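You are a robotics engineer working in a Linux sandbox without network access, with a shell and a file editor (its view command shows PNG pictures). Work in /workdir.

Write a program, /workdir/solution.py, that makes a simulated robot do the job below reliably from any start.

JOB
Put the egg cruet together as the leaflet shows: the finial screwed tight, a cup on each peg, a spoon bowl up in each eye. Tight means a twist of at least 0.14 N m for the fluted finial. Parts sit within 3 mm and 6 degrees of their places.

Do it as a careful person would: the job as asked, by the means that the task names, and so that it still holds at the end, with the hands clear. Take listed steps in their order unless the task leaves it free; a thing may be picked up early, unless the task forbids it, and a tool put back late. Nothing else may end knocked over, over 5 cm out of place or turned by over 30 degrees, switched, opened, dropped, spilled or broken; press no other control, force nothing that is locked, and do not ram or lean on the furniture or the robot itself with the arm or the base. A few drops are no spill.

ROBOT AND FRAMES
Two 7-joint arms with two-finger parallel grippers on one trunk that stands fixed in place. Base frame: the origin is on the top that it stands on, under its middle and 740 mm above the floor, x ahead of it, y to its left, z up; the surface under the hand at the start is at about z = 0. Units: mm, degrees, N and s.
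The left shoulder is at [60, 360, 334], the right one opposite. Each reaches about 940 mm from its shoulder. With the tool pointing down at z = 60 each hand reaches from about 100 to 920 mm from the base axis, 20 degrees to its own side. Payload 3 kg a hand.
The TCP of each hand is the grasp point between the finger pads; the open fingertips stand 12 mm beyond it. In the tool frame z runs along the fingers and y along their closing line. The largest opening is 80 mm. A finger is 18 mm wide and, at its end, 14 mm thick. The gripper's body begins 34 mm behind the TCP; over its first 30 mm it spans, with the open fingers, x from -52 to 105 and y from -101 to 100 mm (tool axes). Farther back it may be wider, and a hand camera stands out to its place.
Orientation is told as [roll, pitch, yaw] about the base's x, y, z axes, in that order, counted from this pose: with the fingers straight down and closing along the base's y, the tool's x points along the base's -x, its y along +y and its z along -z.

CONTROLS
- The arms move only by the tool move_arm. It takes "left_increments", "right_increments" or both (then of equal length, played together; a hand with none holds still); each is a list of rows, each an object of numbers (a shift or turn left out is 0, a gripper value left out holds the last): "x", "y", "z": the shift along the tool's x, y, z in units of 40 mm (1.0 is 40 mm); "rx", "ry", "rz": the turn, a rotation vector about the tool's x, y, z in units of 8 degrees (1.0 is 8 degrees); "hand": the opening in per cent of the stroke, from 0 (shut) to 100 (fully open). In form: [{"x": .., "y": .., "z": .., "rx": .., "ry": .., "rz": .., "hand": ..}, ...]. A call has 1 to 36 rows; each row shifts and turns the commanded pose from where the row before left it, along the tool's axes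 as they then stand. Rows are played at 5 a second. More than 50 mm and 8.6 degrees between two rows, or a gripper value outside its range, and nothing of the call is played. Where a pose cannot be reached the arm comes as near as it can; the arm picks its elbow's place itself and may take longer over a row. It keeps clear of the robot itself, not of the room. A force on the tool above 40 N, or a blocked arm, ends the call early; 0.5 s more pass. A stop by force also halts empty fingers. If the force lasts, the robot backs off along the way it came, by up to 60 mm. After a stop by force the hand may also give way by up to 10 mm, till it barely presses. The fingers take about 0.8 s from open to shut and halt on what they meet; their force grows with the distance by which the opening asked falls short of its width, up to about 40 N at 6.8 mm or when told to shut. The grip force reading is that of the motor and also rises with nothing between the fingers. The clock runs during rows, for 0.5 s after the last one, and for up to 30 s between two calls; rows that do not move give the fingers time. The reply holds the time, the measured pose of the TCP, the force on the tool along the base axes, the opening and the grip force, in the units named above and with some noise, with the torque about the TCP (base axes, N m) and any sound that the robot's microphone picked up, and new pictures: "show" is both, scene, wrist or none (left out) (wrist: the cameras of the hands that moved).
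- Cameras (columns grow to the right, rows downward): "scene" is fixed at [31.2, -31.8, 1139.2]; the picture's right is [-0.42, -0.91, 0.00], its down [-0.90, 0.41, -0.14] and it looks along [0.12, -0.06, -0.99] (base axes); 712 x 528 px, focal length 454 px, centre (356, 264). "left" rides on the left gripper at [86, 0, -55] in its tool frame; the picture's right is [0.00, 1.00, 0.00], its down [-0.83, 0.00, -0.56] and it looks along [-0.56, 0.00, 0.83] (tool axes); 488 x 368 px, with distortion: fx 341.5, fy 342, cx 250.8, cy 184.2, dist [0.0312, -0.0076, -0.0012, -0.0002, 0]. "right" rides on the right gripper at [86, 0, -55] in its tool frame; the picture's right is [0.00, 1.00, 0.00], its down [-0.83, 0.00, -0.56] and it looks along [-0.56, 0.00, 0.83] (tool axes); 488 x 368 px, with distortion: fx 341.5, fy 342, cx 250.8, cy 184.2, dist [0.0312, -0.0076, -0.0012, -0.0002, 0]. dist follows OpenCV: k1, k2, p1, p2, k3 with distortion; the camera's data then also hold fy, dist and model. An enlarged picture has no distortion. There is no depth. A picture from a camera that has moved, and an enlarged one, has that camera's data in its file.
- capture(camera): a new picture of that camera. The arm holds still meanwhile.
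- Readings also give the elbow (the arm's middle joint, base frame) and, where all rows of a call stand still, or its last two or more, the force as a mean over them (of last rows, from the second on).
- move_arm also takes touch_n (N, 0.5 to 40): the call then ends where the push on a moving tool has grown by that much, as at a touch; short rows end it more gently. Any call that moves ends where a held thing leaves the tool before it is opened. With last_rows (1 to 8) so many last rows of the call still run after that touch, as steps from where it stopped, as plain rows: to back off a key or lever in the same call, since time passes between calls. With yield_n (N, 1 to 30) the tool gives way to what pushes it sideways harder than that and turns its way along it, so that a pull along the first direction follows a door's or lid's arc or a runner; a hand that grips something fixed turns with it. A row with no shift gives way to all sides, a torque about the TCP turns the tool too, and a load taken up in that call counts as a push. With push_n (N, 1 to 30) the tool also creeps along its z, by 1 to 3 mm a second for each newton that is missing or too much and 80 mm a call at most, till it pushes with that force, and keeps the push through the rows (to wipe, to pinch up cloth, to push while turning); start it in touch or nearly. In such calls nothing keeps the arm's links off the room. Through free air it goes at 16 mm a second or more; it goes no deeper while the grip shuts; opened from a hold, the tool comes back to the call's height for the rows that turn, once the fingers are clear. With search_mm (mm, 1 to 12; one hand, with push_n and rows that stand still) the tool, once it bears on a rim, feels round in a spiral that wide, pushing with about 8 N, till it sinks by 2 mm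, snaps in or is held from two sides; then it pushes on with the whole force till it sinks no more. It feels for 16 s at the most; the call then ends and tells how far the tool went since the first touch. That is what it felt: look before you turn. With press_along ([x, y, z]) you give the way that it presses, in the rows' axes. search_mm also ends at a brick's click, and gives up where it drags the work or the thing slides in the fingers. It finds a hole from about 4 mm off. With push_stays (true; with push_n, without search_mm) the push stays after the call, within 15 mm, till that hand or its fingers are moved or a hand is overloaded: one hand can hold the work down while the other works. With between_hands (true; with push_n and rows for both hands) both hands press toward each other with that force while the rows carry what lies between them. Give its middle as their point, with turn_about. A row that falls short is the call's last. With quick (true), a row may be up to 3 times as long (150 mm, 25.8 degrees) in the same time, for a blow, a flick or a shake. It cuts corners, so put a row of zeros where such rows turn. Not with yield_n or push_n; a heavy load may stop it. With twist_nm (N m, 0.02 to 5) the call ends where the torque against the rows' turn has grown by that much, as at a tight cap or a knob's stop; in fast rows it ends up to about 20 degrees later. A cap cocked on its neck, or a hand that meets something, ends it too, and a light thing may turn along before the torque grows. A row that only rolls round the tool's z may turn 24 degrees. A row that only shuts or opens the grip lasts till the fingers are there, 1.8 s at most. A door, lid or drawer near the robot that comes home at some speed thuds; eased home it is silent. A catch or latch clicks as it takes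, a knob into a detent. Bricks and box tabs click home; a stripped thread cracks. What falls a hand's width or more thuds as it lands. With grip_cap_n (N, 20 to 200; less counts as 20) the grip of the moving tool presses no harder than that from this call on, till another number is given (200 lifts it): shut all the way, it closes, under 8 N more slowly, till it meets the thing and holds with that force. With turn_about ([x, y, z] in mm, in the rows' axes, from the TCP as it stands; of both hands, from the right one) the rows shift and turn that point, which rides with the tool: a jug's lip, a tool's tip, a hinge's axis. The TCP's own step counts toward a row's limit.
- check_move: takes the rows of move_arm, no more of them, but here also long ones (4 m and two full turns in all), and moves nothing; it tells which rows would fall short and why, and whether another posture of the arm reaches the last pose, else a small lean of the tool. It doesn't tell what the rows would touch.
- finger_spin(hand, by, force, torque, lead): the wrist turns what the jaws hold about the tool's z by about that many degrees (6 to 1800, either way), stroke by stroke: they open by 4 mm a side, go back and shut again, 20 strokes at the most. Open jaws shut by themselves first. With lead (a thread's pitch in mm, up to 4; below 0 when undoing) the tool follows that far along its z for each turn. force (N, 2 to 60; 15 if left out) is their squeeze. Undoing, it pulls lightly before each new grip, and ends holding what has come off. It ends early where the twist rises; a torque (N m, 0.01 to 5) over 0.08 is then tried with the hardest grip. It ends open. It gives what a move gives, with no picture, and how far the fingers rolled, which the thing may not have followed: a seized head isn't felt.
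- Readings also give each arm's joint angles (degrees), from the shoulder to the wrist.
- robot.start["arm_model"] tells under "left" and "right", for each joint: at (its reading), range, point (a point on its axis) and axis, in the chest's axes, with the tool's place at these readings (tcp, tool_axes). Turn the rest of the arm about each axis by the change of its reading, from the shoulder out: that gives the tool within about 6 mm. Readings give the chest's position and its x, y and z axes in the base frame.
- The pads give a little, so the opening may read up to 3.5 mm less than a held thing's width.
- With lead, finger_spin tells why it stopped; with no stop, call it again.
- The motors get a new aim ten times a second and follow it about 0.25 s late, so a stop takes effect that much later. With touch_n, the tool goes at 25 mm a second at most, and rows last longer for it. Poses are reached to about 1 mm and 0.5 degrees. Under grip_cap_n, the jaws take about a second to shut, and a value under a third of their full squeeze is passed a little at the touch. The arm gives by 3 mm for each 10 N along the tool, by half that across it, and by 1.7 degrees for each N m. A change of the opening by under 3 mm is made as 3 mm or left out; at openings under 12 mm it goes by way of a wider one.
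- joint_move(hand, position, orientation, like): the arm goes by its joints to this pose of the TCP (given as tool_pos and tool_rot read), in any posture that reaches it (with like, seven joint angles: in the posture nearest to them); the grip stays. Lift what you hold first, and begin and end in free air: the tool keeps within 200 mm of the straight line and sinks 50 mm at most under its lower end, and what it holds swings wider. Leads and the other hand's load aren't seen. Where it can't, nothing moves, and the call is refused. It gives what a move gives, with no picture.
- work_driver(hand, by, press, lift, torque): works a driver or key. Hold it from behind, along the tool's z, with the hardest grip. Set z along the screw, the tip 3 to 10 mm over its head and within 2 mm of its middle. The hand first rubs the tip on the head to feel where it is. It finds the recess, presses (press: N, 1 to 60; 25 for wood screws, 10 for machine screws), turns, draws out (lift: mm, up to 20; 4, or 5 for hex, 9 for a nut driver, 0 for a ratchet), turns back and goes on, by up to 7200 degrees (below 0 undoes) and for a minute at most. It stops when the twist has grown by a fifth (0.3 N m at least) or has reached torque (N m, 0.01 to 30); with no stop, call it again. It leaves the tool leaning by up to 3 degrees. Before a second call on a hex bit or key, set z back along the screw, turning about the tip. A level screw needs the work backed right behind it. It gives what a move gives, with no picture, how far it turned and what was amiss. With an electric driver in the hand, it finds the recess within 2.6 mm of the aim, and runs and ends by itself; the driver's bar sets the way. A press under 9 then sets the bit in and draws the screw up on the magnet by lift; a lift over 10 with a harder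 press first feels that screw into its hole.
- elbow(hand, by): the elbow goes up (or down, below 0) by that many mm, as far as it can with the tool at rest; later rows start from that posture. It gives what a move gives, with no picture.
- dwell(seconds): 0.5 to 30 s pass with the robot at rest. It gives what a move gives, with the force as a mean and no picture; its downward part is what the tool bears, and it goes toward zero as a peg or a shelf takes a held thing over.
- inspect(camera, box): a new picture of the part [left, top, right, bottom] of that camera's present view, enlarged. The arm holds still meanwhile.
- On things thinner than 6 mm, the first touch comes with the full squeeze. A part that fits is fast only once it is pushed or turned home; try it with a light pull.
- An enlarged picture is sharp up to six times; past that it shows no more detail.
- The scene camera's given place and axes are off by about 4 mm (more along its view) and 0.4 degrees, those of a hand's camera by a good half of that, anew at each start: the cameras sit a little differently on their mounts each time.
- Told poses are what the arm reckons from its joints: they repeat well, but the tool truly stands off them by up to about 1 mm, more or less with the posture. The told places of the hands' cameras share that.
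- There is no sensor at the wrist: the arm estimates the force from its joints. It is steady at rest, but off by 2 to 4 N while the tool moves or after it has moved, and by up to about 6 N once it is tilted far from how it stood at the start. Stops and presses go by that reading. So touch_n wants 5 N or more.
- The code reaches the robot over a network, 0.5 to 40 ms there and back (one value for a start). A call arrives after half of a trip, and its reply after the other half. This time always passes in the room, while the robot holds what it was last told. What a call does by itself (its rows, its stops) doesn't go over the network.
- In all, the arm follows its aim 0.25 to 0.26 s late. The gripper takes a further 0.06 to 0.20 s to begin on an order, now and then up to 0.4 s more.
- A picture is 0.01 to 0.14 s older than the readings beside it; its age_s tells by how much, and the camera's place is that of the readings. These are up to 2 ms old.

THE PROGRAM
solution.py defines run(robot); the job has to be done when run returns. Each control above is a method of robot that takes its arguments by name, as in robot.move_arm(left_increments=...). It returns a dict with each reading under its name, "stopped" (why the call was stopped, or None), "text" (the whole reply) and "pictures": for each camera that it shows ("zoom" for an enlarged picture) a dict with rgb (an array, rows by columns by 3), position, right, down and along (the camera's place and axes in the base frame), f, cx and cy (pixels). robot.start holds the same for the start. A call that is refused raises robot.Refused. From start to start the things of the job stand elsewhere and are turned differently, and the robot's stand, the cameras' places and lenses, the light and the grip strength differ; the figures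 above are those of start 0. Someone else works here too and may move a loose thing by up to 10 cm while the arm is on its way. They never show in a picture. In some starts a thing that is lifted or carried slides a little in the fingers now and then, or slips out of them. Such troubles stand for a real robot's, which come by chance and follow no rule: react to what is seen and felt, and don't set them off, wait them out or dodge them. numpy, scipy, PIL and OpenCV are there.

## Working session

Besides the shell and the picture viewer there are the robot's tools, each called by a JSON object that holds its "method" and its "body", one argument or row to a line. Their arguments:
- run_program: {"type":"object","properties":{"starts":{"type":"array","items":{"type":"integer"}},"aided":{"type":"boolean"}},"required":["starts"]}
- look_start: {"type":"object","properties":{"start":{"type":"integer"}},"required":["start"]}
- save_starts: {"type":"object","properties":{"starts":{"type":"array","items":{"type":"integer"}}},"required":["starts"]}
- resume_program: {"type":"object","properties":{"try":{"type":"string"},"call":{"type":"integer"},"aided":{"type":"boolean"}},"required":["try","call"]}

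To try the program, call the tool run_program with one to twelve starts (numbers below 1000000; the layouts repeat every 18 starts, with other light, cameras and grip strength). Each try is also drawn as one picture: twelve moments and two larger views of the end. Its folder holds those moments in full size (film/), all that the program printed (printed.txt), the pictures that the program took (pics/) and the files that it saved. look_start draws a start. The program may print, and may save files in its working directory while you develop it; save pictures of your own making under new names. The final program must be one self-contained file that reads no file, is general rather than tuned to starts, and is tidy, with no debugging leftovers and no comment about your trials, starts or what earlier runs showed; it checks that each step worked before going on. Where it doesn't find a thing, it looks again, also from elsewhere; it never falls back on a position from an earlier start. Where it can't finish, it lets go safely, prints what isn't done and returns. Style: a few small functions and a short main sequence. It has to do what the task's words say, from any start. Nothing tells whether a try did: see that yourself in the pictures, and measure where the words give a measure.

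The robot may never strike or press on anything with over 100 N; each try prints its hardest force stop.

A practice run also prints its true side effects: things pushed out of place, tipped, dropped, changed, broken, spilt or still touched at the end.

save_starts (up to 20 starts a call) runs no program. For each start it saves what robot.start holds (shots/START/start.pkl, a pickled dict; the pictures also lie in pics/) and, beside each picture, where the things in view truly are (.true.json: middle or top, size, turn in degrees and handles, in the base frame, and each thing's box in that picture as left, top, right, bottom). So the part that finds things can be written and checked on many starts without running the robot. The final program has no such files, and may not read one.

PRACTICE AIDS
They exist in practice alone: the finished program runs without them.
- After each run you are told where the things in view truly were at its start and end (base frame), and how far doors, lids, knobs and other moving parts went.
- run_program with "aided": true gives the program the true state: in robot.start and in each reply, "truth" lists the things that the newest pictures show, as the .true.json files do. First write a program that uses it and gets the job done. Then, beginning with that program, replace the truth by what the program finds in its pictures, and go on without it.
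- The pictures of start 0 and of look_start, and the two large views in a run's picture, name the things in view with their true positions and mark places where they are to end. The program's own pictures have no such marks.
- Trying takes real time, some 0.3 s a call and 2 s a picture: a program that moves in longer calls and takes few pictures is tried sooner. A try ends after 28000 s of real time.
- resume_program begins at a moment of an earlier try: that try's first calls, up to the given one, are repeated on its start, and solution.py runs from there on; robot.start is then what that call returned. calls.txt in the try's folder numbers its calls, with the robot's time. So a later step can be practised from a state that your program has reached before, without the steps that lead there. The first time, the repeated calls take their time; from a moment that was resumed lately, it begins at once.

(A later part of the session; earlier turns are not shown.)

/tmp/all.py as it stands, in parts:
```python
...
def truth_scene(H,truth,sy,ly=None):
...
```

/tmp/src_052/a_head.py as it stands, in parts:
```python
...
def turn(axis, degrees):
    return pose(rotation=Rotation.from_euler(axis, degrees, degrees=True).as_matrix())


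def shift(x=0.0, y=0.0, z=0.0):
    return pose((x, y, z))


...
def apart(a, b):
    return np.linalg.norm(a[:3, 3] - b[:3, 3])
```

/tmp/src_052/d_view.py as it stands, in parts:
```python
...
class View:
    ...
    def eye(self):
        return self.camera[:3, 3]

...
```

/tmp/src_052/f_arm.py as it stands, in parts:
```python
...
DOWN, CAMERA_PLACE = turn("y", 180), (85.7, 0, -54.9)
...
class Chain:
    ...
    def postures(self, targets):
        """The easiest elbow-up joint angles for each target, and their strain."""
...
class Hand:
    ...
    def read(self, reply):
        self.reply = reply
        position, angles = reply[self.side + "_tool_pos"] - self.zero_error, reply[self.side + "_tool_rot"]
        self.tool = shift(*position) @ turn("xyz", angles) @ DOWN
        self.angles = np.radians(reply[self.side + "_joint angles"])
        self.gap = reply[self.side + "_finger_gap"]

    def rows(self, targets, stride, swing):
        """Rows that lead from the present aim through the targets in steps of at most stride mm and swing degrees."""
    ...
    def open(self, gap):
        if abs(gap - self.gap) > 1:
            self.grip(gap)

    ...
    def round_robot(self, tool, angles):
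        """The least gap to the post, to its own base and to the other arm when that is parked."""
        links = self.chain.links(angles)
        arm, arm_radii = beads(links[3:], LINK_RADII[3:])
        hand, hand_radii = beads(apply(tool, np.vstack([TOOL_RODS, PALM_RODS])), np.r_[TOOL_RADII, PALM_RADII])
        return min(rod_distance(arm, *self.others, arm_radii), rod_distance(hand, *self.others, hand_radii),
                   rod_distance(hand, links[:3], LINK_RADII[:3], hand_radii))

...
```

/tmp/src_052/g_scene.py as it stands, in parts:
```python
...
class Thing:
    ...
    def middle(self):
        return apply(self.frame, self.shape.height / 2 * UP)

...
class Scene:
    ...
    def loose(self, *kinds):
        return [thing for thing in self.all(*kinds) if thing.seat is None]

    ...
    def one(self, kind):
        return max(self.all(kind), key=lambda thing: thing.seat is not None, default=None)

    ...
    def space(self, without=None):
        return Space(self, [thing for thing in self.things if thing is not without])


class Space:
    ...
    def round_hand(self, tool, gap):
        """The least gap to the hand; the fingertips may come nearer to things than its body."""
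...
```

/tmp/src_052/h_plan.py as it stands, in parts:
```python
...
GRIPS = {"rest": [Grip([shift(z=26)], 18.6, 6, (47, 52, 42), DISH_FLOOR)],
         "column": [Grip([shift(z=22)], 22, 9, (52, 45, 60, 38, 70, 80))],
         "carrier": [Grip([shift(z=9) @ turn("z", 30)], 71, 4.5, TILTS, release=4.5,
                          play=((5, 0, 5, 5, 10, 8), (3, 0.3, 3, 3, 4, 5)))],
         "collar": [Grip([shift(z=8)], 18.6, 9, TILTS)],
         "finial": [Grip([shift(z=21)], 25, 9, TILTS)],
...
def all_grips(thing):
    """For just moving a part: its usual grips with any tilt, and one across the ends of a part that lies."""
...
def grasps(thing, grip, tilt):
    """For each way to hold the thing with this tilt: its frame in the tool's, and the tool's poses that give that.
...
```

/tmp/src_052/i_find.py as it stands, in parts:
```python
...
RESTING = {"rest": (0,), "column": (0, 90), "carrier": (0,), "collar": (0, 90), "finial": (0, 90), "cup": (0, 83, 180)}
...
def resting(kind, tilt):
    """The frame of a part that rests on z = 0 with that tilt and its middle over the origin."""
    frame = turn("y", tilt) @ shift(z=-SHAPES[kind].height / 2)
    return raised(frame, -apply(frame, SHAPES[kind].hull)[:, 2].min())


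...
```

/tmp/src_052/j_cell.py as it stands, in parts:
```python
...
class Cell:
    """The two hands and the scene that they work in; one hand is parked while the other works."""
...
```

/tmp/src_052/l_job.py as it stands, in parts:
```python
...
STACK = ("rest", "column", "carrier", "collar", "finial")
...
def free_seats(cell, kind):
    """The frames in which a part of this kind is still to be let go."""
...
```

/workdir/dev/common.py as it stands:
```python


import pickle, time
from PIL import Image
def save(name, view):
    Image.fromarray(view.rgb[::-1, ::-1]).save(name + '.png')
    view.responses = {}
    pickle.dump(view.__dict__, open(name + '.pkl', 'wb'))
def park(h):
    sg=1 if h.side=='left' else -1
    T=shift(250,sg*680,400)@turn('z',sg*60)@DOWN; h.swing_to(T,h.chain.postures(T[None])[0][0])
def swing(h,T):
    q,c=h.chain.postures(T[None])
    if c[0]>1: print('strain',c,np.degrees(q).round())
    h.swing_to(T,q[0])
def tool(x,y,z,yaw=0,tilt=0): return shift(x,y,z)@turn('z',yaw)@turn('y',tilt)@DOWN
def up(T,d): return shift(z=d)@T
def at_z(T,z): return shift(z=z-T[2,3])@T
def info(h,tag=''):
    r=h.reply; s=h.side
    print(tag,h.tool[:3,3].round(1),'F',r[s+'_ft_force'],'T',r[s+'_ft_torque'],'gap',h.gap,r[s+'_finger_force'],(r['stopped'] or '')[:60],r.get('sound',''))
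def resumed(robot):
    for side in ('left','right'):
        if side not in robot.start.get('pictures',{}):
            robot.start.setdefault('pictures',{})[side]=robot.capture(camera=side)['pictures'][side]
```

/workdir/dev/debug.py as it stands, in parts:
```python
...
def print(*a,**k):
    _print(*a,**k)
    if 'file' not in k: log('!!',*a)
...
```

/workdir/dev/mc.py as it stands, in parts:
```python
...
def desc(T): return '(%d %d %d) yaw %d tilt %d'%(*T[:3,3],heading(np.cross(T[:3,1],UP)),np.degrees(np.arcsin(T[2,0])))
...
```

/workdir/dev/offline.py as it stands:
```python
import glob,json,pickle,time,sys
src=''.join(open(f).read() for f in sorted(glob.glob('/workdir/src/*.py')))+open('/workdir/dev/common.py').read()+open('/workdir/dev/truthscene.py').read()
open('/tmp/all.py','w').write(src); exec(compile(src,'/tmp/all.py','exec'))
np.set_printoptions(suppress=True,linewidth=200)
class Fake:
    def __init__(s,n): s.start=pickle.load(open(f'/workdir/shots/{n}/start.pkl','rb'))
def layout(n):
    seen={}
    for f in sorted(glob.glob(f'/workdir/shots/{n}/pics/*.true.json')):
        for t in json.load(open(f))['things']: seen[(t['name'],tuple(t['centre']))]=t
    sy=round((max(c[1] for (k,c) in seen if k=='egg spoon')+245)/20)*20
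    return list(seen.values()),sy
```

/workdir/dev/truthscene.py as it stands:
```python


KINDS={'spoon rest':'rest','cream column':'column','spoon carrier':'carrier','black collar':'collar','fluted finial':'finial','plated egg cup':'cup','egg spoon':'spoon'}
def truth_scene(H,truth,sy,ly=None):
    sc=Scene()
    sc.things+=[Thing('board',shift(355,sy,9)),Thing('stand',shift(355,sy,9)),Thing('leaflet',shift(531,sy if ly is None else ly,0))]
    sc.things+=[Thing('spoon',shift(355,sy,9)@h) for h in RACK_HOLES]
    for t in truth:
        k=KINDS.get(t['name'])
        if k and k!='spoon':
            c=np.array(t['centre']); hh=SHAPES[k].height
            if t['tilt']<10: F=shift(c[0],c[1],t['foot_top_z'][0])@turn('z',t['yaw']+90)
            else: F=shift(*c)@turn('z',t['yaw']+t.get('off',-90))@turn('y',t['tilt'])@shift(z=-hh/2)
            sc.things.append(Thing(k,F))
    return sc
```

```bash
cd /workdir && cat src/c_parts.py src/i_find.py; cat dev/mc.py; cat dev/drop.py
```

```text
def tube(bore, radius, height, place=np.eye(4)):
    return Lathe([(bore, 1.2), (bore + 1.2, 0), (radius, 0), (radius, height), (bore + 1.2, height),
                  (bore, height - 1.2)], place)


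def pin(radius, foot, top, place=np.eye(4)):
    return Lathe([(0, foot), (radius, foot), (radius, top - 1), (radius - 1, top), (0, top)], place, smooth=(2,))


def rectangle(x0, x1, y0, y1, z):
    return [(x0, y0, z), (x1, y0, z), (x1, y1, z), (x0, y1, z), (x0, y0, z)]


def spoon_from(height):
    """The spoon above that height; its hollow faces -x."""
    oval = shift(-1.1, 0, 97) @ turn("y", 90) @ np.diag([1.44, 1, 1, 1])
    return Shape([Lathe([(0, height), (2.35, height), (2.35, 84), (0, 84)], smooth=(2,), faint=(1,) if height else ()),
                  Lathe([(0, 0), (9.7, 0), (8, 2.2), (4.4, 3.7), (0, 4.3)], oval, smooth=(2, 3))], spacing=0.7)


def fluted_finial():
    """The finial; its twelve lobes may be turned any way, so it has several looks."""
    body = Lathe([(0, 15), (4, 15), (4, 0), (9.45, 0), (9.45, 14), (12.6, 14), (12.6, 27), (2, 40), (0, 40)],
                 smooth=(1, 4, 5, 6), faint=(5, 6))
    angles = np.linspace(0, 2 * np.pi, 97)[:, None]
    lobes = np.hstack([np.cos(angles), np.sin(angles), 0 * angles]) * (12.35 - 0.55 * np.cos(12 * angles))
    looks = [Shape([body], [apply(turn("z", spin), lobes) + z * UP for z in (14, 27)], 0.7) for spin in range(0, 30, 6)]
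    looks[0].looks = looks
    return looks[0]


def tray_rim(azimuth):
    """The corners of a piece of the tray's rim."""
    return np.vstack([apply(turn("z", azimuth + end), [(99, 0, 20), (107, 0, 20), (107, 0, 0)]) for end in (0, 15)])


def leaflet_line(*corners):
    """A line on the leaflet's face, given as (sideways, share of the way up)."""
    return [(135 * up, side, 265 * up) for side, up in corners]


def leaflet_faces():
    """Points on the front and on both ends of the wedge that bears the leaflet."""
    ups = np.linspace(0, 1, 30)
    front = [leaflet_line(*[(side, up) for side in range(-210, 211, 10)]) for up in ups]
    return front + [np.linspace((135 * up, side, 265 * up), (195 - 60 * up, side, 265 * up), int(21 - 20 * up))
                    for up in ups for side in (-210, 210)]


BOARD_TOP, BOARD_HALF, RACK_TOP = 9.0, (150, 400), 35.0
TRAY_FLOOR, PEG_TOP, ROD_TOP, DISH_FLOOR = 16.5, 31.7, 128.0, 20.0
PEGS = [turn("z", 30 + 60 * k) @ shift(x=75) for k in range(6)]
EYES = [turn("z", 60 * k) @ shift(x=30) for k in range(6)]
PINS = [pin(3.85, TRAY_FLOOR, ROD_TOP)] + [pin(3.25, TRAY_FLOOR, PEG_TOP, peg) for peg in PEGS]
RACKS = [(-111, -91, -360, -230), (-51, -31, -360, -230)]
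COUNTS = {"rest": 1, "column": 1, "carrier": 1, "collar": 1, "finial": 1, "cup": 6, "spoon": 6}
RACK_HOLES = [shift(x, y) for x in (-41, -101) for y in (-245, -295, -345)]
SHAPES = {
    "stand": Shape([Lathe([(0, 10.4), (106, 10.4), (106, 20.5), (99.6, 20.5), (99.6, TRAY_FLOOR),
                           (0, TRAY_FLOOR)]), *PINS],
                   spacing=1.5, pieces=[tray_rim(k) for k in range(0, 360, 15)] + [p.skin(5) for p in PINS]),
    "rest": Shape([Lathe([(4.4, 1.3), (5.7, 0), (16, 0), (16, 5), (9, 5), (9, 17), (37.4, 17), (38.75, 20),
                          (38.75, 24.9), (36, 24.9), (36, 20.7), (9.4, 20.7), (9.4, 30), (4.4, 30)],
                         smooth=(1, 4, 5, 6, 7, 11), faint=(9, 10, 12))]),
    "column": Shape([Lathe([(4.4, 1.1), (5.5, 0), (9.4, 0), (9.4, 4), (7.9, 7.5), (11.6, 14), (11.6, 26), (7.9, 32.5),
                            (9.4, 36), (9.4, 40), (5.5, 40), (4.4, 38.9)], smooth=range(1, 11))], spacing=0.7),
    "carrier": Shape([tube(4.4, 9.4, 16), *[tube(2.8, 5.6, 16, eye) for eye in EYES]],
                     [apply(eye, [(-20, y, 12), (-6, y, 12)]) for eye in EYES for y in (-2, 2)]),
    "collar": Shape([tube(4.4, 9.4, 14)], spacing=0.5),
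    "finial": fluted_finial(),
    "cup": Shape([Lathe([(0, 17), (4.2, 17), (4.2, 1.5), (5.7, 0), (16, 0), (16, 4), (7.4, 4), (7.4, 18), (13.5, 23),
                         (20.5, 35), (22, 54), (19.3, 54), (18.1, 35.5), (10.9, 26.2), (0, 26.2)],
                        smooth=(1, 9, 12))]),
    "spoon": spoon_from(0),
    "bowl": spoon_from(68),
    "eye": Shape([tube(2.8, 5.6, 16)], spacing=0.4),
    "hole": Shape(wires=[3 * ring(3, 0.8)], spacing=0.4),
    "board": Shape(wires=[rectangle(-150, 150, -400, 400, 0), *[rectangle(*rack, RACK_TOP) for rack in RACKS]],
                   spacing=5, pieces=[rectangle(*rack, 0) + rectangle(*rack, RACK_TOP) for rack in RACKS]),
    "leaflet": Shape(wires=[leaflet_line((-210, 0), (210, 0), (210, 1), (-210, 1), (-210, 0))], spacing=5,
                     faces=leaflet_faces(),
                     pieces=[rectangle(0, 195, -210, 210, 0) + leaflet_line((-210, 1), (210, 1))]),
}




# ---------------------------------------------------------------- finding things

RESTING = {"rest": (0,), "column": (0, 90), "carrier": (0,), "collar": (0, 90), "finial": (0, 90), "cup": (0, 83, 180)}
FALLEN = {"rest": 180, "finial": 132}  # a further tilt that a part may rest with after a fall
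LEAST_SHARE = {"rest": 0.48, "column": 0.48, "carrier": 0.5, "collar": 0.6, "finial": 0.45, "cup": 0.55,
               "spoon": 0.5, "bowl": 0.6}
LEAST_EVIDENCE = {"rest": 58, "column": 22, "carrier": 135, "collar": 31, "finial": 16, "cup": 78}


def resting(kind, tilt):
    """The frame of a part that rests on z = 0 with that tilt and its middle over the origin."""
    frame = turn("y", tilt) @ shift(z=-SHAPES[kind].height / 2)
    return raised(frame, -apply(frame, SHAPES[kind].hull)[:, 2].min())


def hide(view, things, grow=2.0):
    """Disregard these things, with a margin (mm), in the view."""
    for thing in things:
        for piece in thing.shape.pieces:
            view.block(apply(thing.frame, piece), grow * view.scale(thing.middle))


def hide_surroundings(view, scene, hands, reach, grow=5.0):
    """Disregard the robot, the board's corners, the stand, the leaflet and what lies beyond that reach of the board."""
    for foot, radius in [((0, 0, 0), 68)] + [(hand.chain.shoulder * [1, 1, 0], 92) for hand in hands]:
        view.block(np.vstack([foot + (radius - 0.05 * z) * ring(radius, 20) + z * UP for z in range(0, 350, 40)]))
    board = scene.one("board").frame
    for x, y in product((-1, 1), repeat=2):
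        view.block(apply(board, 12 * ring(12, 10) + (x * BOARD_HALF[0], y * BOARD_HALF[1], -4)))
    for side, axis in product((-1, 1), range(2)):
        beyond = lattice((1500, 1500, 0, 0, 0, 0), [50] * 6)[:, :3]
        beyond[:, axis] = side * (np.abs(beyond[:, axis]) + BOARD_HALF[axis] + reach)
        view.block(apply(board, beyond))
    hide(view, scene.all("board", "stand", "leaflet"), grow)


def refit(view, scene, thing, span):
    """Fit a loose part anew within the span (mm) of its place; if it may lean, at any height and tilt too."""
    pivot = shift(*thing.middle) @ turn("z", heading(thing.frame[:, 2]) * thing.lies)
    swing = 8 if thing.lies or thing.kind in SPINS else 0
    slack = (30, 30, 0.3, 0, 3, 20) if thing.lies else (30, 30, 0.1, 0, 0, 3 * swing)
    fit = locate([view], thing.shape, thing.frame, pivot, (span, span, 0, 0, 0, swing), slack, 0.8, 2)
    if not (0.25 < fit.share < 0.7 and scene.may_lean(thing)):
        return fit
    middle = Thing(thing.kind, fit.frame).middle
    starts = [np.r_[nearer * unit(view.eye - middle), 0, 0, 0] for nearer in (-8, 4, 16, 28)]
    propped = max((refine([view], thing.shape, fit.frame, shift(*middle), [20] * 6, start, 2.5) for start in starts),
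                  key=lambda other: other.evidence)
    return propped if propped.share > fit.share + 0.08 else fit


def refit_in_rack(view, spoon):
    """Fit the bowl of a spoon that stands in a rack; where it is not seen as expected, it may have turned."""
    def fit(yaw, slack):
        frame = spoon.frame @ turn("z", yaw)
        return locate([view], SHAPES["bowl"], frame, frame @ shift(z=RACK_TOP / 2), (1, 1, 0, 3, 3, 0),
                      (1, 1, 0.2, 3, 3, slack))

    best = fit(0, 2)
    if best.share < 0.68:
        turned = max((fit(yaw, 10) for yaw in range(0, 360, 20)), key=lambda other: other.evidence)
        best = turned if turned.share > max(best.share + 0.08, 0.65) else best
    return best


def right_tone(view, thing):
    """Whether the black collar looks dark, and the cream column light."""
    columns, rows = np.clip(view.project(apply(thing.frame, thing.shape.skin)), 0, view.size - 1).astype(int).T
    tone = np.median(view.rgb[rows, columns].max(1)) / np.median(view.rgb.max(2))
    return {"collar": tone < 0.85, "column": tone > 0.85}.get(thing.kind, True)


def guesses(view, scene, point, span=30):
    """For each kind of part and each way that it can rest, its rough score and its best place near the point."""
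    twists, pivot = lattice((span, span, 0, 0, 0, 0), [2] * 6), shift(*point[:2], scene.floor(point))
    for kind, usual in RESTING.items():
        for tilt in {*usual, *range(0, 181, 12)} if kind in scene.strayed & scene.lacking() else usual:
            yaws = range(0, 360, 12) if tilt % 180 else range(0, SPINS[kind][1], 6) if kind in SPINS else (0,)
            frames = [pivot @ turn("z", yaw) @ resting(kind, tilt) for yaw in yaws]
            scores = np.array([rough_scores(view, SHAPES[kind], frame, pivot, twists, 1.5) for frame in frames])
            which, where = np.unravel_index(scores.argmax(), scores.shape)
            thing = Thing(kind, twist(twists[where]) @ frames[which])
            height = thing.middle[2] + scene.floor(thing.middle) - pivot[2, 3]
            thing.frame = shift(*view.ground(view.project(thing.middle), height) - thing.middle) @ thing.frame
            if tilt in (*usual, FALLEN.get(kind)) or scene.may_lean(thing):
                yield scores.max(), thing


def identify(view, scene, point):
    """The part that best explains the edges near the point, or None; one that may lean can be half hidden."""
    best, most = None, 0
    for _, thing in sorted(guesses(view, scene, point), key=lambda guess: -guess[0])[:6]:
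        fit = refit(view, scene, thing, 2.5)
        thing.frame, leeway = fit.frame, 0.55 if thing.kind in scene.lacking() and scene.may_lean(thing) else 1
        if (fit.evidence > max(most, leeway * LEAST_EVIDENCE[thing.kind]) and fit.share > LEAST_SHARE[thing.kind]
                and fit.shown > leeway * 0.6 and right_tone(view, thing) and not scene.overlaps(thing)):
            best, most = thing, fit.evidence
    return best
# offline: can the planner take a part that fell near where it was picked?  usage: mc.py first last | mc.py seeds a,b,c
exec(open('/workdir/dev/data.py').read())
def desc(T): return '(%d %d %d) yaw %d tilt %d'%(*T[:3,3],heading(np.cross(T[:3,1],UP)),np.degrees(np.arcsin(T[2,0])))
Cell.approach=lambda *a,**k:True
LOGS=[]
def take(cell,plan):
    cell.plan=plan; LOGS.append('%s %s %.1f w%.0f %s'%(plan.thing.kind,plan.hand.side,plan.cost,plan.grip.width,desc(plan.pick.tool)))
def set_down(cell,hand,frames):
    t=cell.plan.thing; t.frame=cell.plan.place.tool@cell.plan.hold
    if t.kind=='rest' and t.lies: t.frame=shift(*t.middle[:2],9)
if os.path.exists('/workdir/dev/mc_extra.py') if (os:=__import__('os')) else 0: exec(open('/workdir/dev/mc_extra.py').read())
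Cell.search=Cell.survey=Cell.look_over=lambda *a:None
TILT={'cup':[83]*7+[0,180],'rest':[0,180],'column':[90,90,0],'collar':[90,0],'finial':[130],'carrier':[0]}
def case(seed):
    rng=np.random.default_rng(seed); n=seed%18
    cell=Cell(Fake(n)); truth,sy=layout(n); sc=cell.scene=truth_scene(None,truth,sy)
    uniq=[]
    for t in sc.things:
        if not any(u.kind==t.kind and apart(u.frame,t.frame)<15 for u in uniq): uniq.append(t)
    sc.things=uniq
    order=STACK+('cup',); loose=sc.loose(*order); part=loose[rng.integers(len(loose))]; kind=part.kind; done=order[:order.index(kind)]
    sc.things=[t for t in sc.things if t.kind not in done]
    for k in done:
        t=Thing(k,np.eye(4)); sc.things.append(t); t.frame=t.seat=free_seats(cell,k)[0]
    if kind=='cup':
        cups=sorted(sc.loose('cup'),key=lambda thing:(not thing.lies,-round(thing.middle[0]/30),-thing.middle[1]))
        for c in cups[:cups.index(part)]: s=free_seats(cell,'cup'); c.frame=c.seat=s[rng.integers(len(s))]
    home=part.middle.copy(); toward=unit(np.array([355,sy,0])-home*[1,1,0])
    for _ in range(500):
        p=home*[1,1,0]+np.r_[rng.normal(0,28,2),0]+toward*rng.uniform(0,40); tilt=rng.choice(TILT[kind]); yaw=rng.uniform(0,360)
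        part.frame=shift(*p[:2],sc.floor(p))@turn('z',yaw)@resting(kind,tilt); pts=apply(part.frame,part.shape.skin)
        if np.ptp(sc.floor(pts))>0 or sc.space(part).tree.query(pts)[0].min()<2.5 or (pts[:,0]>528).any() and (np.abs(pts[:,1]-sy)<212).any(): continue
        if min(np.hypot(pts[:,0]-x,pts[:,1]-y).min()-r for x,y,r in((0,0,62),(60,360,100),(60,-360,100)))>0: break
    sc.strayed={kind}
    return cell,part,'%d L%d %s %s tilt %d yaw %d'%(seed,n,kind,p[:2].round(),tilt,yaw)
if __name__=='__main__' and len(sys.argv)>1:
  for seed in (map(int,sys.argv[2].split(',')) if sys.argv[1]=='seeds' else range(int(sys.argv[1]),int(sys.argv[2]))):
    cell,part,text=case(seed); LOGS.clear(); t0=time.time(); ok=False
    try:
        for _ in range(7):
            goal=fetch(cell,part.kind); t=cell.plan.thing; t.frame=t.seat=min(free_seats(cell,t.kind),key=lambda s:apart(s,goal))
            if t is part: ok=True; break
    except Trouble as e: LOGS.append(str(e))
    print('OK ' if ok else 'BAD',text,'%.0fs'%(time.time()-t0),' | '.join(LOGS[-3:]),flush=True)
# ---- dev only: lets parts fall on the way, to exercise the recovery; logs the truth of fallen parts
DROP={'armed':None,'left':{'rest':1,'column':1,'carrier':1,'collar':1,'finial':1,'cup':4},'seen':[],'any':False,'rng':None}
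_take2=take
def take(cell,plan):
    _take2(cell,plan); k=plan.thing.kind; DROP['armed']=None
    if DROP['left'].get(k,0)>0 and DROP['rng'].random()<((0.95 if plan.thing.middle[0]<180 or plan.thing.lies else 0.3) if k=='cup' else 0.8) and not plan.thing.overturned:
        DROP['left'][k]-=1; DROP['armed']=plan.hand
_traverse=Cell.traverse
def traverse(self,hand,stop,lowest,gap=80):
    if DROP['armed'] is hand and hand.held:
        for across,angles,down in islice(routes(self.scene.space(hand.held),hand,stop,lowest,hand.gap),10):
            if hand.can_reach(*across,*down):
                DROP['armed']=None; DROP['any']=True
                rows=hand.rows([*across,*down],40,8); n=len(rows); k=min(n,int(DROP['rng'].uniform(0.35,1.0)*n if DROP['rng'].random()<0.25 else DROP['rng'].uniform(2,6)))
                rows=rows[:k+2]+[{}]; rows[max(k-1,0)]['hand']=min(100,(hand.gap+10)/0.8); rows+=[{'hand':0},{},{},{}]
                for i in range(0,len(rows),36): hand.read(hand.robot.move_arm(**{hand.side+'_increments':rows[i:i+36]}))
                hand.aim=hand.tool; log('DROPPED',hand.held.kind,'row',k,'of',n,desc(hand.tool),'gap',hand.gap)
                raise Trouble('test drop')
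    return _traverse(self,hand,stop,lowest,gap)
Cell.traverse=traverse
_look=Hand.look
def look(self,points=None,margin=0.0):
    return _look(self,points,margin)
def note_truth(r):
    for t in r.get('truth') or []:
        c=np.array(t['centre'],float)
        if not any(n==t['name'] and np.linalg.norm(c-p)<6 for n,p in DROP['seen']) and DROP.get('free',lambda:True)():
            DROP['seen'].append((t['name'],c))
            if DROP['any'] and 'spoon' !=t['name'][-5:]: log('TRUTH',t['name'],c.round().tolist(),'tilt',t.get('tilt'),'yaw',t.get('yaw'))
_run2=run
def run(robot):
    DROP['rng']=np.random.default_rng(int(abs(robot.start['pictures']['left']['rgb'].astype(np.int64).sum())))
    cap=robot.capture
    def capture(**k):
        r=cap(**k); tr=r.get('truth')
        note_truth({'truth':tr['things'] if isinstance(tr,dict) else tr}); return r
    robot.capture=capture
    _run2(robot)
_pip=put_in_place
def put_in_place(cell,kind):
    if kind=='spoon': return
    return _pip(cell,kind)
```

```bash
cd /workdir && cat dev/data.py; cat mont.py; cat runs/052_start240/pics/619_zoom.json; python3 mont.py 3 1 n runs/052_start240/pics/{571_zoom,588_zoom,589_zoom,594_right,606_zoom,619_zoom}.png
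```

```text
exec(open('/workdir/dev/offline.py').read())
sys.path.insert(0,'/workdir'); from mont import mont
def surveys(which=None):
    for f in sorted(glob.glob('/workdir/runs/02[12]_start*/survey.pkl')):
        n=int(f.split('start')[1].split('/')[0])
        if which is None or n in which: yield n,pickle.load(open(f,'rb'))
def mkview(d,shot):
    tag,p,T,q,g=shot; v=View(p,d['err']); v.tool=v.told@inverse(d['mount'])
    for box in corners(finger_boxes(g)): v.block(apply(v.tool,box),0.7*v.scale(v.tool[:3,3]))
    return v
def draw(im,v,shape,frame,col=(0,255,255)):
    pts,_=placed_outline(v,shape,frame)
    for x,y in v.project(pts).round().astype(int):
        if 0<=x<im.shape[1] and 0<=y<im.shape[0]: im[y,x]=col
    return im
def bgr(v): return np.ascontiguousarray(v.rgb[...,::-1])
def pic(path):
    d=json.load(open(path+'.json')); d['rgb']=np.array(Image.open(path+'.png').convert('RGB')); return d
def saved(path):
    d,frames=pickle.load(open(path,'rb'))
    v=View(dict(rgb=d['rgb'],right=d['told'][:3,0],down=d['told'][:3,1],along=d['told'][:3,2],position=d['told'][:3,3],f=d['focal'][0],fy=d['focal'][1],cx=d['centre'][0]+.5,cy=d['centre'][1]+.5))
    v.camera,v.blocked,v.tool=d['camera'],d['blocked'].copy(),d.get('tool'); return v,frames
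def crop(v,c,r,items=(),size=360):
    p=v.project(np.array(c,float)); r=v.scale(np.array(c,float))*r; z=size/(2*r)
    im=cv2.warpAffine(bgr(v),np.array([[z,0,-(p[0]-r)*z],[0,z,-(p[1]-r)*z]]),(size,size),flags=cv2.INTER_CUBIC)
    for shape,F in items:
        pts,dd=placed_outline(v,shape,F); w=v.nearest_edges(pts,dd,max(1,.3*v.scale(pts.mean(0))))[2]
        for (x,y),ww in zip((v.project(pts)-(p-r))*z,w): cv2.circle(im,(int(x+.5),int(y+.5)),1,(0,255,255) if ww>.4 else (0,0,255),-1)
    return im
import sys,cv2,numpy as np,glob
def mont(files,out,cols=2,scale=1.0,rot=False):
    ims=[]
    for f in files:
        im=cv2.imread(f) if isinstance(f,str) else f
        if rot: im=im[::-1,::-1].copy()
        if scale!=1: im=cv2.resize(im,None,fx=scale,fy=scale,interpolation=cv2.INTER_CUBIC if scale>1 else cv2.INTER_AREA)
        if isinstance(f,str): cv2.putText(im,f.split('/')[-1][:-4],(3,12),0,0.42,(0,255,255),1)
        ims.append(im)
    h=max(i.shape[0] for i in ims); w=max(i.shape[1] for i in ims)
    rows=(len(ims)+cols-1)//cols
    M=np.zeros((rows*h,cols*w,3),np.uint8)
    for k,im in enumerate(ims): M[k//cols*h:k//cols*h+im.shape[0],k%cols*w:k%cols*w+im.shape[1]]=im
    cv2.imwrite(out,M)
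if __name__=='__main__':
    a=sys.argv[1:]; cols=int(a[0]); scale=float(a[1]); rot=a[2]=='r'
    mont(a[3:],'/workdir/v/m.png',cols,scale,rot)
{"position": [548.9, 219.8, 44.5], "right": [-0.0055, -1.0, 0.0003], "down": [-0.3601, 0.0023, 0.9329], "along": [-0.9329, 0.0051, -0.3601], "f": 1006.0, "cx": 240.3, "cy": -167.4, "age_s": 0.016}
```

View /workdir/v/m.png

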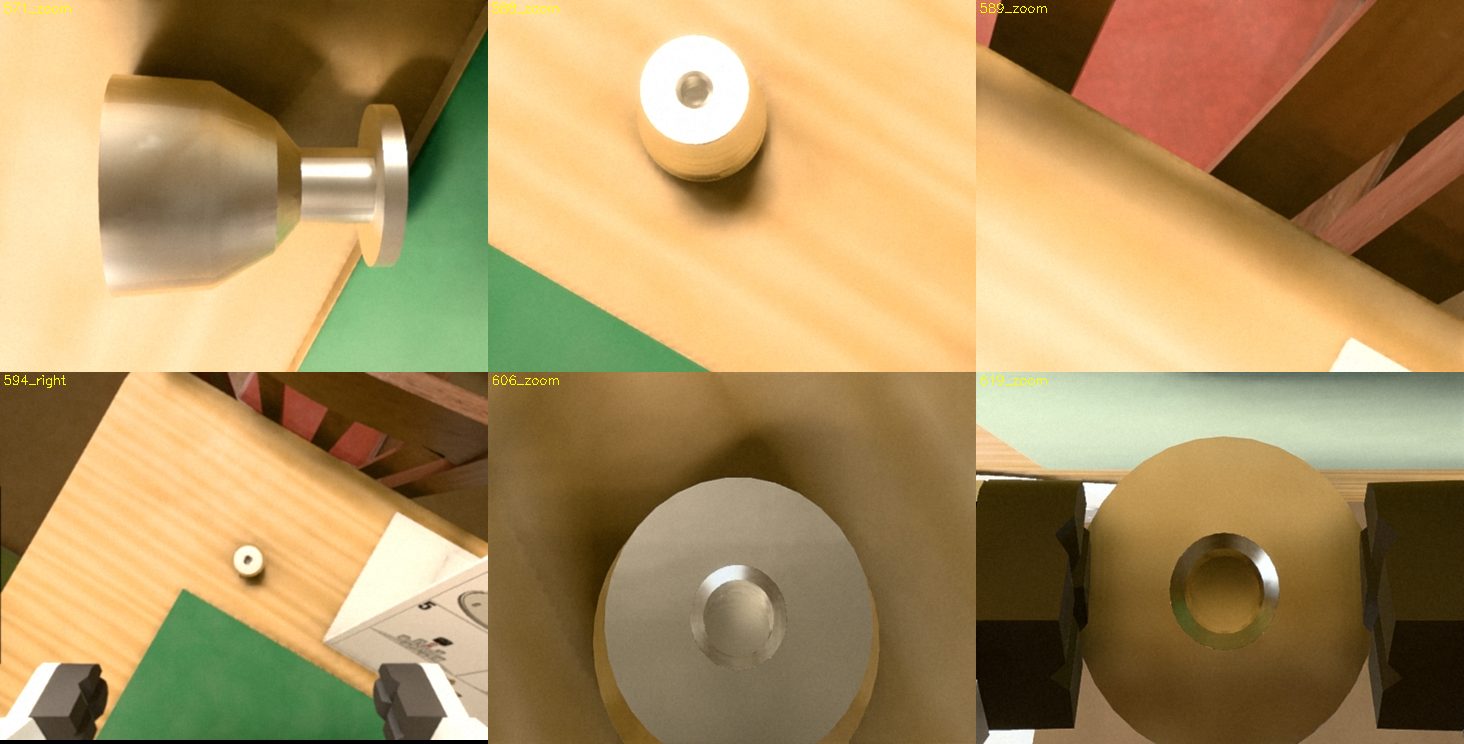

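```bash
cd /workdir && cat runs/052_start237/printed.txt; wc -l runs/052_start237/calls.txt; sed -n '195,300p' runs/052_start237/calls.txt | awk '{printf "%s:%s ",$1,$4} END{print ""}'; ls runs/052_start237/pics | tr '\n' ' ' | tail -c 1500; cat dev/offline.py
```

```text
Trying anew: the collar is not where it was seen
Trying anew: the collar could not be taken
Trying anew: the collar could not be taken
Trying anew: the collar could not be taken
Trying anew: the collar could not be taken
Trying anew: the collar could not be taken
Trying anew: the collar could not be taken
Giving up: the collar could not be taken. Not done: placing the collar, placing the finial, tightening the finial, placing the cups, placing the spoons.
407 runs/052_start237/calls.txt
195:move_arm 196:check_move 197:move_arm 198:inspect 199:move_arm 200:check_move 201:check_move 202:move_arm 203:move_arm 204:capture 205:inspect 206:inspect 207:inspect 208:check_move 209:move_arm 210:move_arm 211:capture 212:check_move 213:move_arm 214:move_arm 215:capture 216:check_move 217:move_arm 218:move_arm 219:capture 220:check_move 221:check_move 222:check_move 223:check_move 224:check_move 225:check_move 226:check_move 227:check_move 228:check_move 229:check_move 230:check_move 231:check_move 232:check_move 233:check_move 234:check_move 235:check_move 236:check_move 237:check_move 238:check_move 239:check_move 240:move_arm 241:move_arm 242:capture 243:check_move 244:move_arm 245:move_arm 246:capture 247:check_move 248:move_arm 249:move_arm 250:capture 251:move_arm 252:check_move 253:move_arm 254:move_arm 255:capture 256:check_move 257:move_arm 258:move_arm 259:capture 260:check_move 261:move_arm 262:move_arm 263:capture 264:check_move 265:move_arm 266:move_arm 267:capture 268:check_move 269:move_arm 270:move_arm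 271:capture 272:check_move 273:move_arm 274:move_arm 275:capture 276:move_arm 277:check_move 278:move_arm 279:move_arm 280:capture 281:check_move 282:move_arm 283:move_arm 284:capture 285:check_move 286:move_arm 287:move_arm 288:capture 289:check_move 290:move_arm 291:move_arm 292:capture 293:check_move 294:move_arm 295:move_arm 296:capture 297:check_move 298:move_arm 299:move_arm 300:capture 
oom.png 217_zoom.json 217_zoom.png 222_right.json 222_right.png 223_zoom.json 223_zoom.png 224_zoom.json 224_zoom.png 233_zoom.json 233_zoom.png 239_right.json 239_right.png 240_zoom.json 240_zoom.png 241_zoom.json 241_zoom.png 242_zoom.json 242_zoom.png 247_right.json 247_right.png 252_right.json 252_right.png 256_right.json 256_right.png 281_right.json 281_right.png 285_right.json 285_right.png 290_right.json 290_right.png 295_right.json 295_right.png 300_right.json 300_right.png 304_right.json 304_right.png 309_right.json 309_right.png 313_right.json 313_right.png 318_right.json 318_right.png 323_right.json 323_right.png 328_right.json 328_right.png 332_right.json 332_right.png 337_right.json 337_right.png 341_right.json 341_right.png 346_right.json 346_right.png 351_right.json 351_right.png 356_right.json 356_right.png 357_zoom.json 357_zoom.png 361_right.json 361_right.png 365_right.json 365_right.png 370_right.json 370_right.png 374_right.json 374_right.png 380_right.json 380_right.png 384_right.json 384_right.png 388_right.json 388_right.png 393_right.json 393_right.png 397_right.json 397_right.png 401_right.json 401_right.png 407_right.json 407_right.png 411_right.json 411_right.png 415_right.json 415_right.png 420_right.json 420_right.png 424_right.json 424_right.png 428_right.json 428_right.png 434_right.json 434_right.png 438_right.json 438_right.png 442_right.json 442_right.png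 447_right.json 447_right.png 451_right.json 451_right.png 455_right.json 455_right.png import glob,json,pickle,time,sys
src=''.join(open(f).read() for f in sorted(glob.glob('/workdir/src/*.py')))+open('/workdir/dev/common.py').read()+open('/workdir/dev/truthscene.py').read()
open('/tmp/all.py','w').write(src); exec(compile(src,'/tmp/all.py','exec'))
np.set_printoptions(suppress=True,linewidth=200)
class Fake:
    def __init__(s,n): s.start=pickle.load(open(f'/workdir/shots/{n}/start.pkl','rb'))
def layout(n):
    seen={}
    for f in sorted(glob.glob(f'/workdir/shots/{n}/pics/*.true.json')):
        for t in json.load(open(f))['things']: seen[(t['name'],tuple(t['centre']))]=t
    sy=round((max(c[1] for (k,c) in seen if k=='egg spoon')+245)/20)*20
    return list(seen.values()),sy
```

View /workdir/runs/052_start237/film.png

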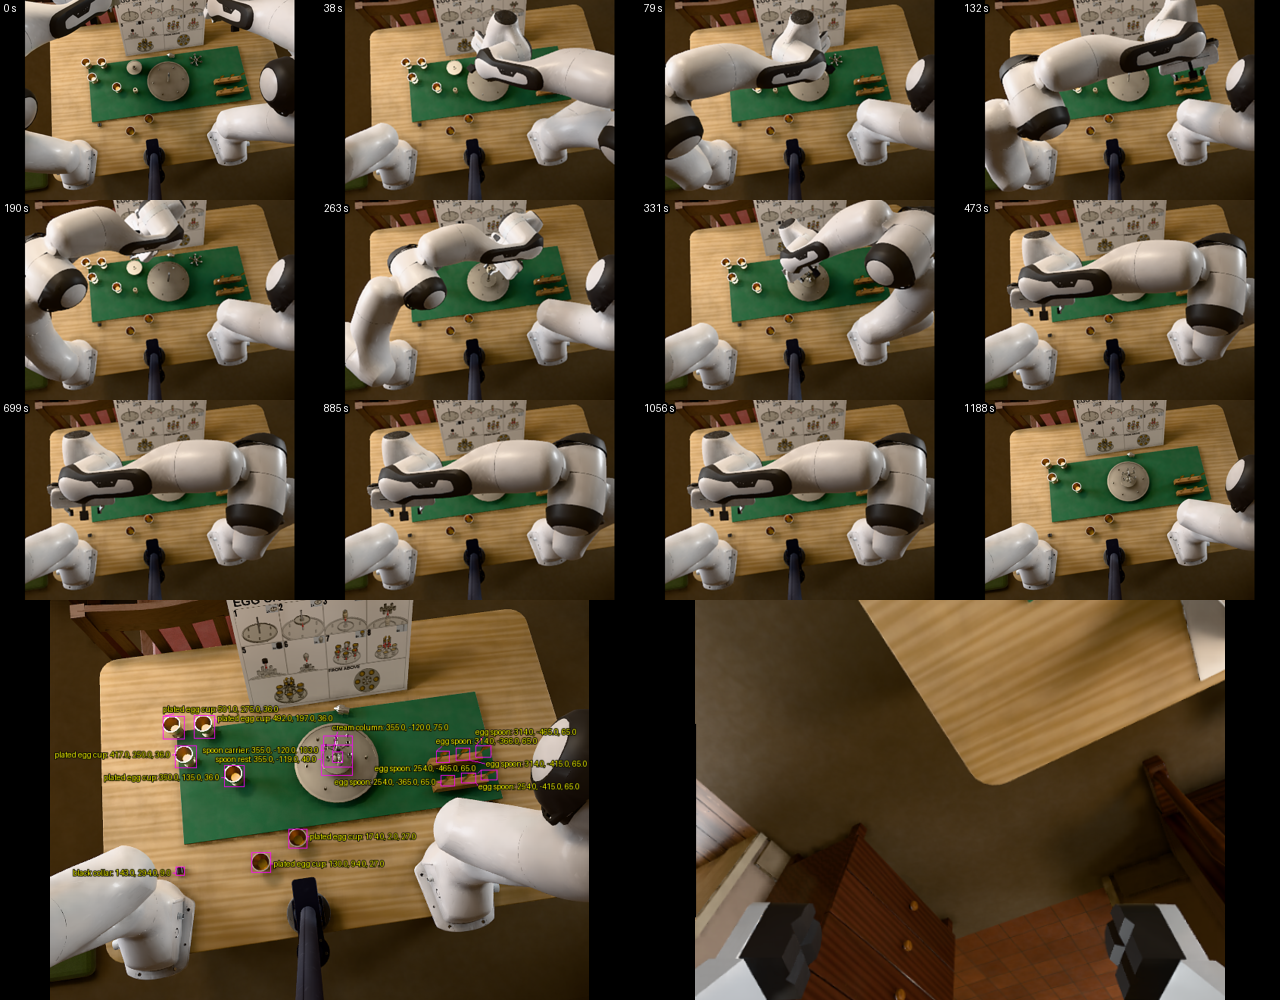

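```bash
cd /workdir && cat dev/truthscene.py dev/common.py | head -60; python3 mont.py 3 1 n runs/052_start237/pics/{233_zoom,239_right,240_zoom,241_zoom,242_zoom,252_right}.png; cat runs/052_start237/pics/24[012]_zoom.json
```

```text
KINDS={'spoon rest':'rest','cream column':'column','spoon carrier':'carrier','black collar':'collar','fluted finial':'finial','plated egg cup':'cup','egg spoon':'spoon'}
def truth_scene(H,truth,sy,ly=None):
    sc=Scene()
    sc.things+=[Thing('board',shift(355,sy,9)),Thing('stand',shift(355,sy,9)),Thing('leaflet',shift(531,sy if ly is None else ly,0))]
    sc.things+=[Thing('spoon',shift(355,sy,9)@h) for h in RACK_HOLES]
    for t in truth:
        k=KINDS.get(t['name'])
        if k and k!='spoon':
            c=np.array(t['centre']); hh=SHAPES[k].height
            if t['tilt']<10: F=shift(c[0],c[1],t['foot_top_z'][0])@turn('z',t['yaw']+90)
            else: F=shift(*c)@turn('z',t['yaw']+t.get('off',-90))@turn('y',t['tilt'])@shift(z=-hh/2)
            sc.things.append(Thing(k,F))
    return sc


import pickle, time
from PIL import Image
def save(name, view):
    Image.fromarray(view.rgb[::-1, ::-1]).save(name + '.png')
    view.responses = {}
    pickle.dump(view.__dict__, open(name + '.pkl', 'wb'))
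def park(h):
    sg=1 if h.side=='left' else -1
    T=shift(250,sg*680,400)@turn('z',sg*60)@DOWN; h.swing_to(T,h.chain.postures(T[None])[0][0])
def swing(h,T):
    q,c=h.chain.postures(T[None])
    if c[0]>1: print('strain',c,np.degrees(q).round())
    h.swing_to(T,q[0])
def tool(x,y,z,yaw=0,tilt=0): return shift(x,y,z)@turn('z',yaw)@turn('y',tilt)@DOWN
def up(T,d): return shift(z=d)@T
def at_z(T,z): return shift(z=z-T[2,3])@T
def info(h,tag=''):
    r=h.reply; s=h.side
    print(tag,h.tool[:3,3].round(1),'F',r[s+'_ft_force'],'T',r[s+'_ft_torque'],'gap',h.gap,r[s+'_finger_force'],(r['stopped'] or '')[:60],r.get('sound',''))
def resumed(robot):
    for side in ('left','right'):
        if side not in robot.start.get('pictures',{}):
            robot.start.setdefault('pictures',{})[side]=robot.capture(camera=side)['pictures'][side]
{"position": [186.9, 243.3, 420.8], "right": [-0.0001, 1.0, -0.0002], "down": [1.0, 0.0001, -0.0004], "along": [-0.0004, -0.0002, -1.0], "f": 1895.0, "cx": 989.4, "cy": 498.2, "age_s": 0.05}{"position": [186.9, 243.3, 420.8], "right": [-0.0002, 1.0, -0.0002], "down": [1.0, 0.0002, -0.0003], "along": [-0.0003, -0.0002, -1.0], "f": 1237.1, "cx": 107.9, "cy": 338.2, "age_s": 0.04}{"position": [186.9, 243.3, 420.8], "right": [-0.0002, 1.0, -0.0002], "down": [1.0, 0.0002, -0.0003], "along": [-0.0003, -0.0002, -1.0], "f": 1253.0, "cx": -372.7, "cy": 175.7, "age_s": 0.041}
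```

View /workdir/v/m.png

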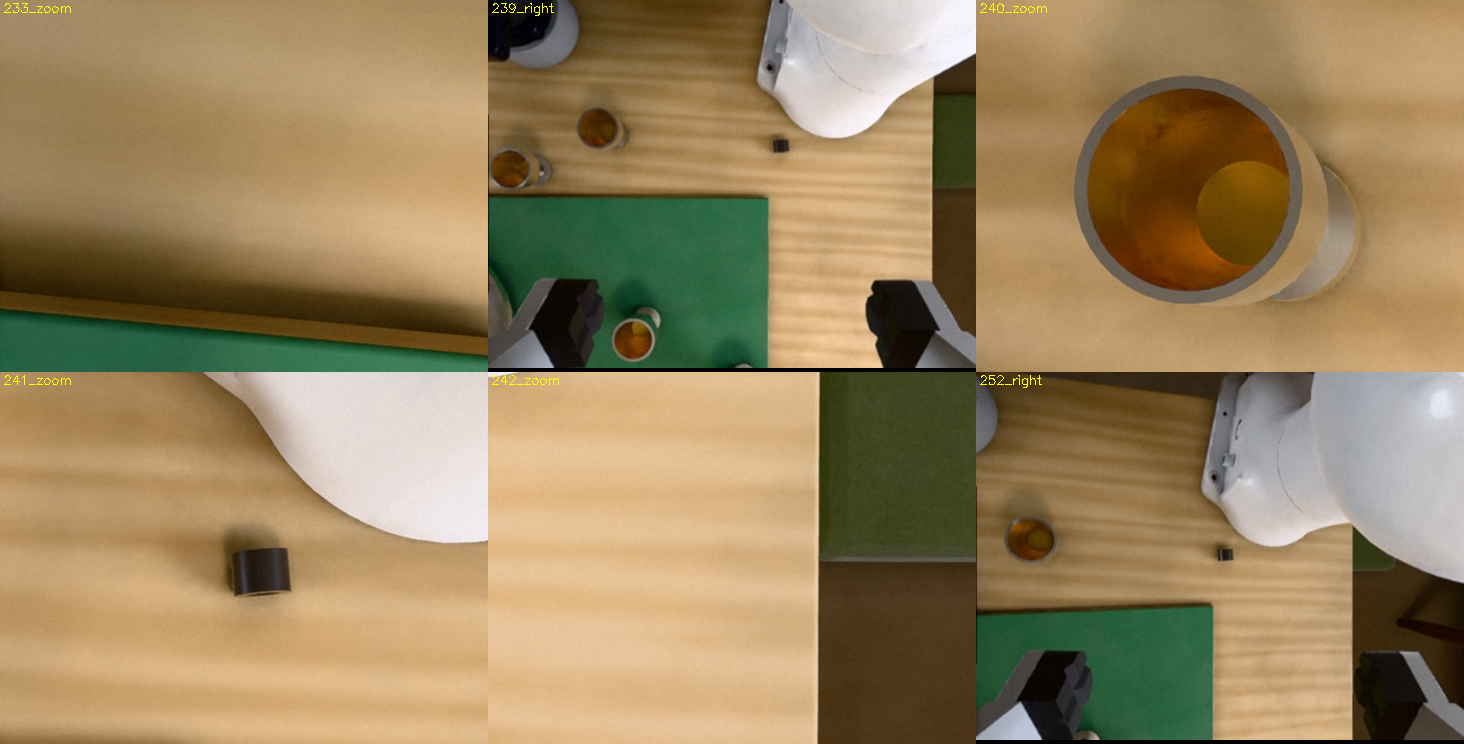

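```bash
cd /workdir && cat > /tmp/t237.py <<'EOF'
import sys; sys.argv=['x']
exec(open('/workdir/dev/mc.py').read())
n=237%18
cell=Cell(Fake(n)); truth,sy=layout(n); sc=cell.scene=truth_scene(None,truth,sy)
uniq=[]
for t in sc.things:
    if not any(u.kind==t.kind and apart(u.frame,t.frame)<15 for u in uniq): uniq.append(t)
sc.things=[t for t in uniq if t.kind not in STACK[:3]]
for k in STACK[:3]:
    t=Thing(k,np.eye(4)); sc.things.append(t); t.frame=t.seat=free_seats(cell,k)[0]
c=sc.one('collar'); c.frame=shift(143,294,0)@turn('z',3)@resting('collar',90)
print(sy,[(t.kind,t.middle.round()) for t in sc.loose(*RESTING)])
sp=sc.space()
for grips,name in ((GRIPS['collar'],'usual'),(all_grips(c),'all')):
  for grip in grips:
    for tilt in grip.tilts:
      for hold,tools in grasps(c,grip,tilt):
        for hand in cell.hands:
          ang,cost=hand.chain.postures(np.array(tools))
          for T,a,co in zip(tools,ang,cost):
            if np.isfinite(co):
              rr=hand.round_robot(T,a); rh=sp.round_hand(T,grip.open)
              if rr>-5 and rh>-2 and name=='all': print(name,grip.width,tilt,hand.side,desc(T),'strain %.1f robot %.0f hand %.1f'%(co,rr,rh))
EOF
python3 /tmp/t237.py | sort -u -k4 | head -80
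```

```text
-120 [('collar', array([143., 294.,   9.])), ('cup', array([174.,   2.,  27.])), ('cup', array([130.,  94.,  27.])), ('cup', array([350., 135.,  36.])), ('cup', array([492., 197.,  36.])), ('cup', array([501., 275.,  36.])), ('cup', array([417., 250.,  36.]))]
all 14.0 0 right (143 292 16) yaw 103 tilt -29 strain 0.5 robot 9 hand 10.9
all 14.0 0 right (143 292 16) yaw 103 tilt -30 strain 0.5 robot 9 hand 10.9
all 14.0 0 right (143 292 16) yaw 93 tilt -29 strain 0.4 robot -4 hand 10.9
all 14.0 0 right (143 292 16) yaw 93 tilt -30 strain 0.4 robot -4 hand 10.9
all 18.6 135 right (144 294 16) yaw 13 tilt 44 strain 0.1 robot -2 hand 12.5
all 18.6 135 right (144 294 16) yaw 3 tilt 44 strain 0.2 robot -4 hand 3.5
all 18.6 -45 right (146 294 16) yaw -6 tilt 44 strain 0.2 robot -5 hand 3.5
all 18.6 -45 right (146 294 16) yaw 13 tilt 44 strain 0.1 robot -1 hand 12.5
all 18.6 -38 right (146 294 16) yaw 13 tilt 51 strain 0.2 robot 8 hand 3.7
all 18.6 -45 right (146 294 16) yaw 3 tilt 44 strain 0.2 robot -3 hand 3.5
```

```bash
cd /workdir && cat >> /tmp/t237.py <<'EOF'
print('---- free search')
hand=cell.hands[1]; rows=[]
for yaw in range(-180,180,10):
  for tilt in (-30,-25,-20,-10,0,10,20,30,38,45,52,58):
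    T=shift(143,294,14)@turn('z',yaw)@turn('y',tilt)@DOWN
    a,co=hand.chain.postures(T[None])
    rr=hand.round_robot(T,a[0]); rh=sp.round_hand(T,36)
    if rr>4 and rh>0: rows.append((rr,yaw,tilt,co[0],rh,np.degrees(a[0]).round()))
for r in sorted(rows,key=lambda r:-r[0])[:50]: print('robot %.0f yaw %d tilt %d strain %.1f hand %.1f'%r[:5],r[5])
EOF
python3 /tmp/t237.py | sed -n '/free search/,$p'
```

```text
---- free search
```

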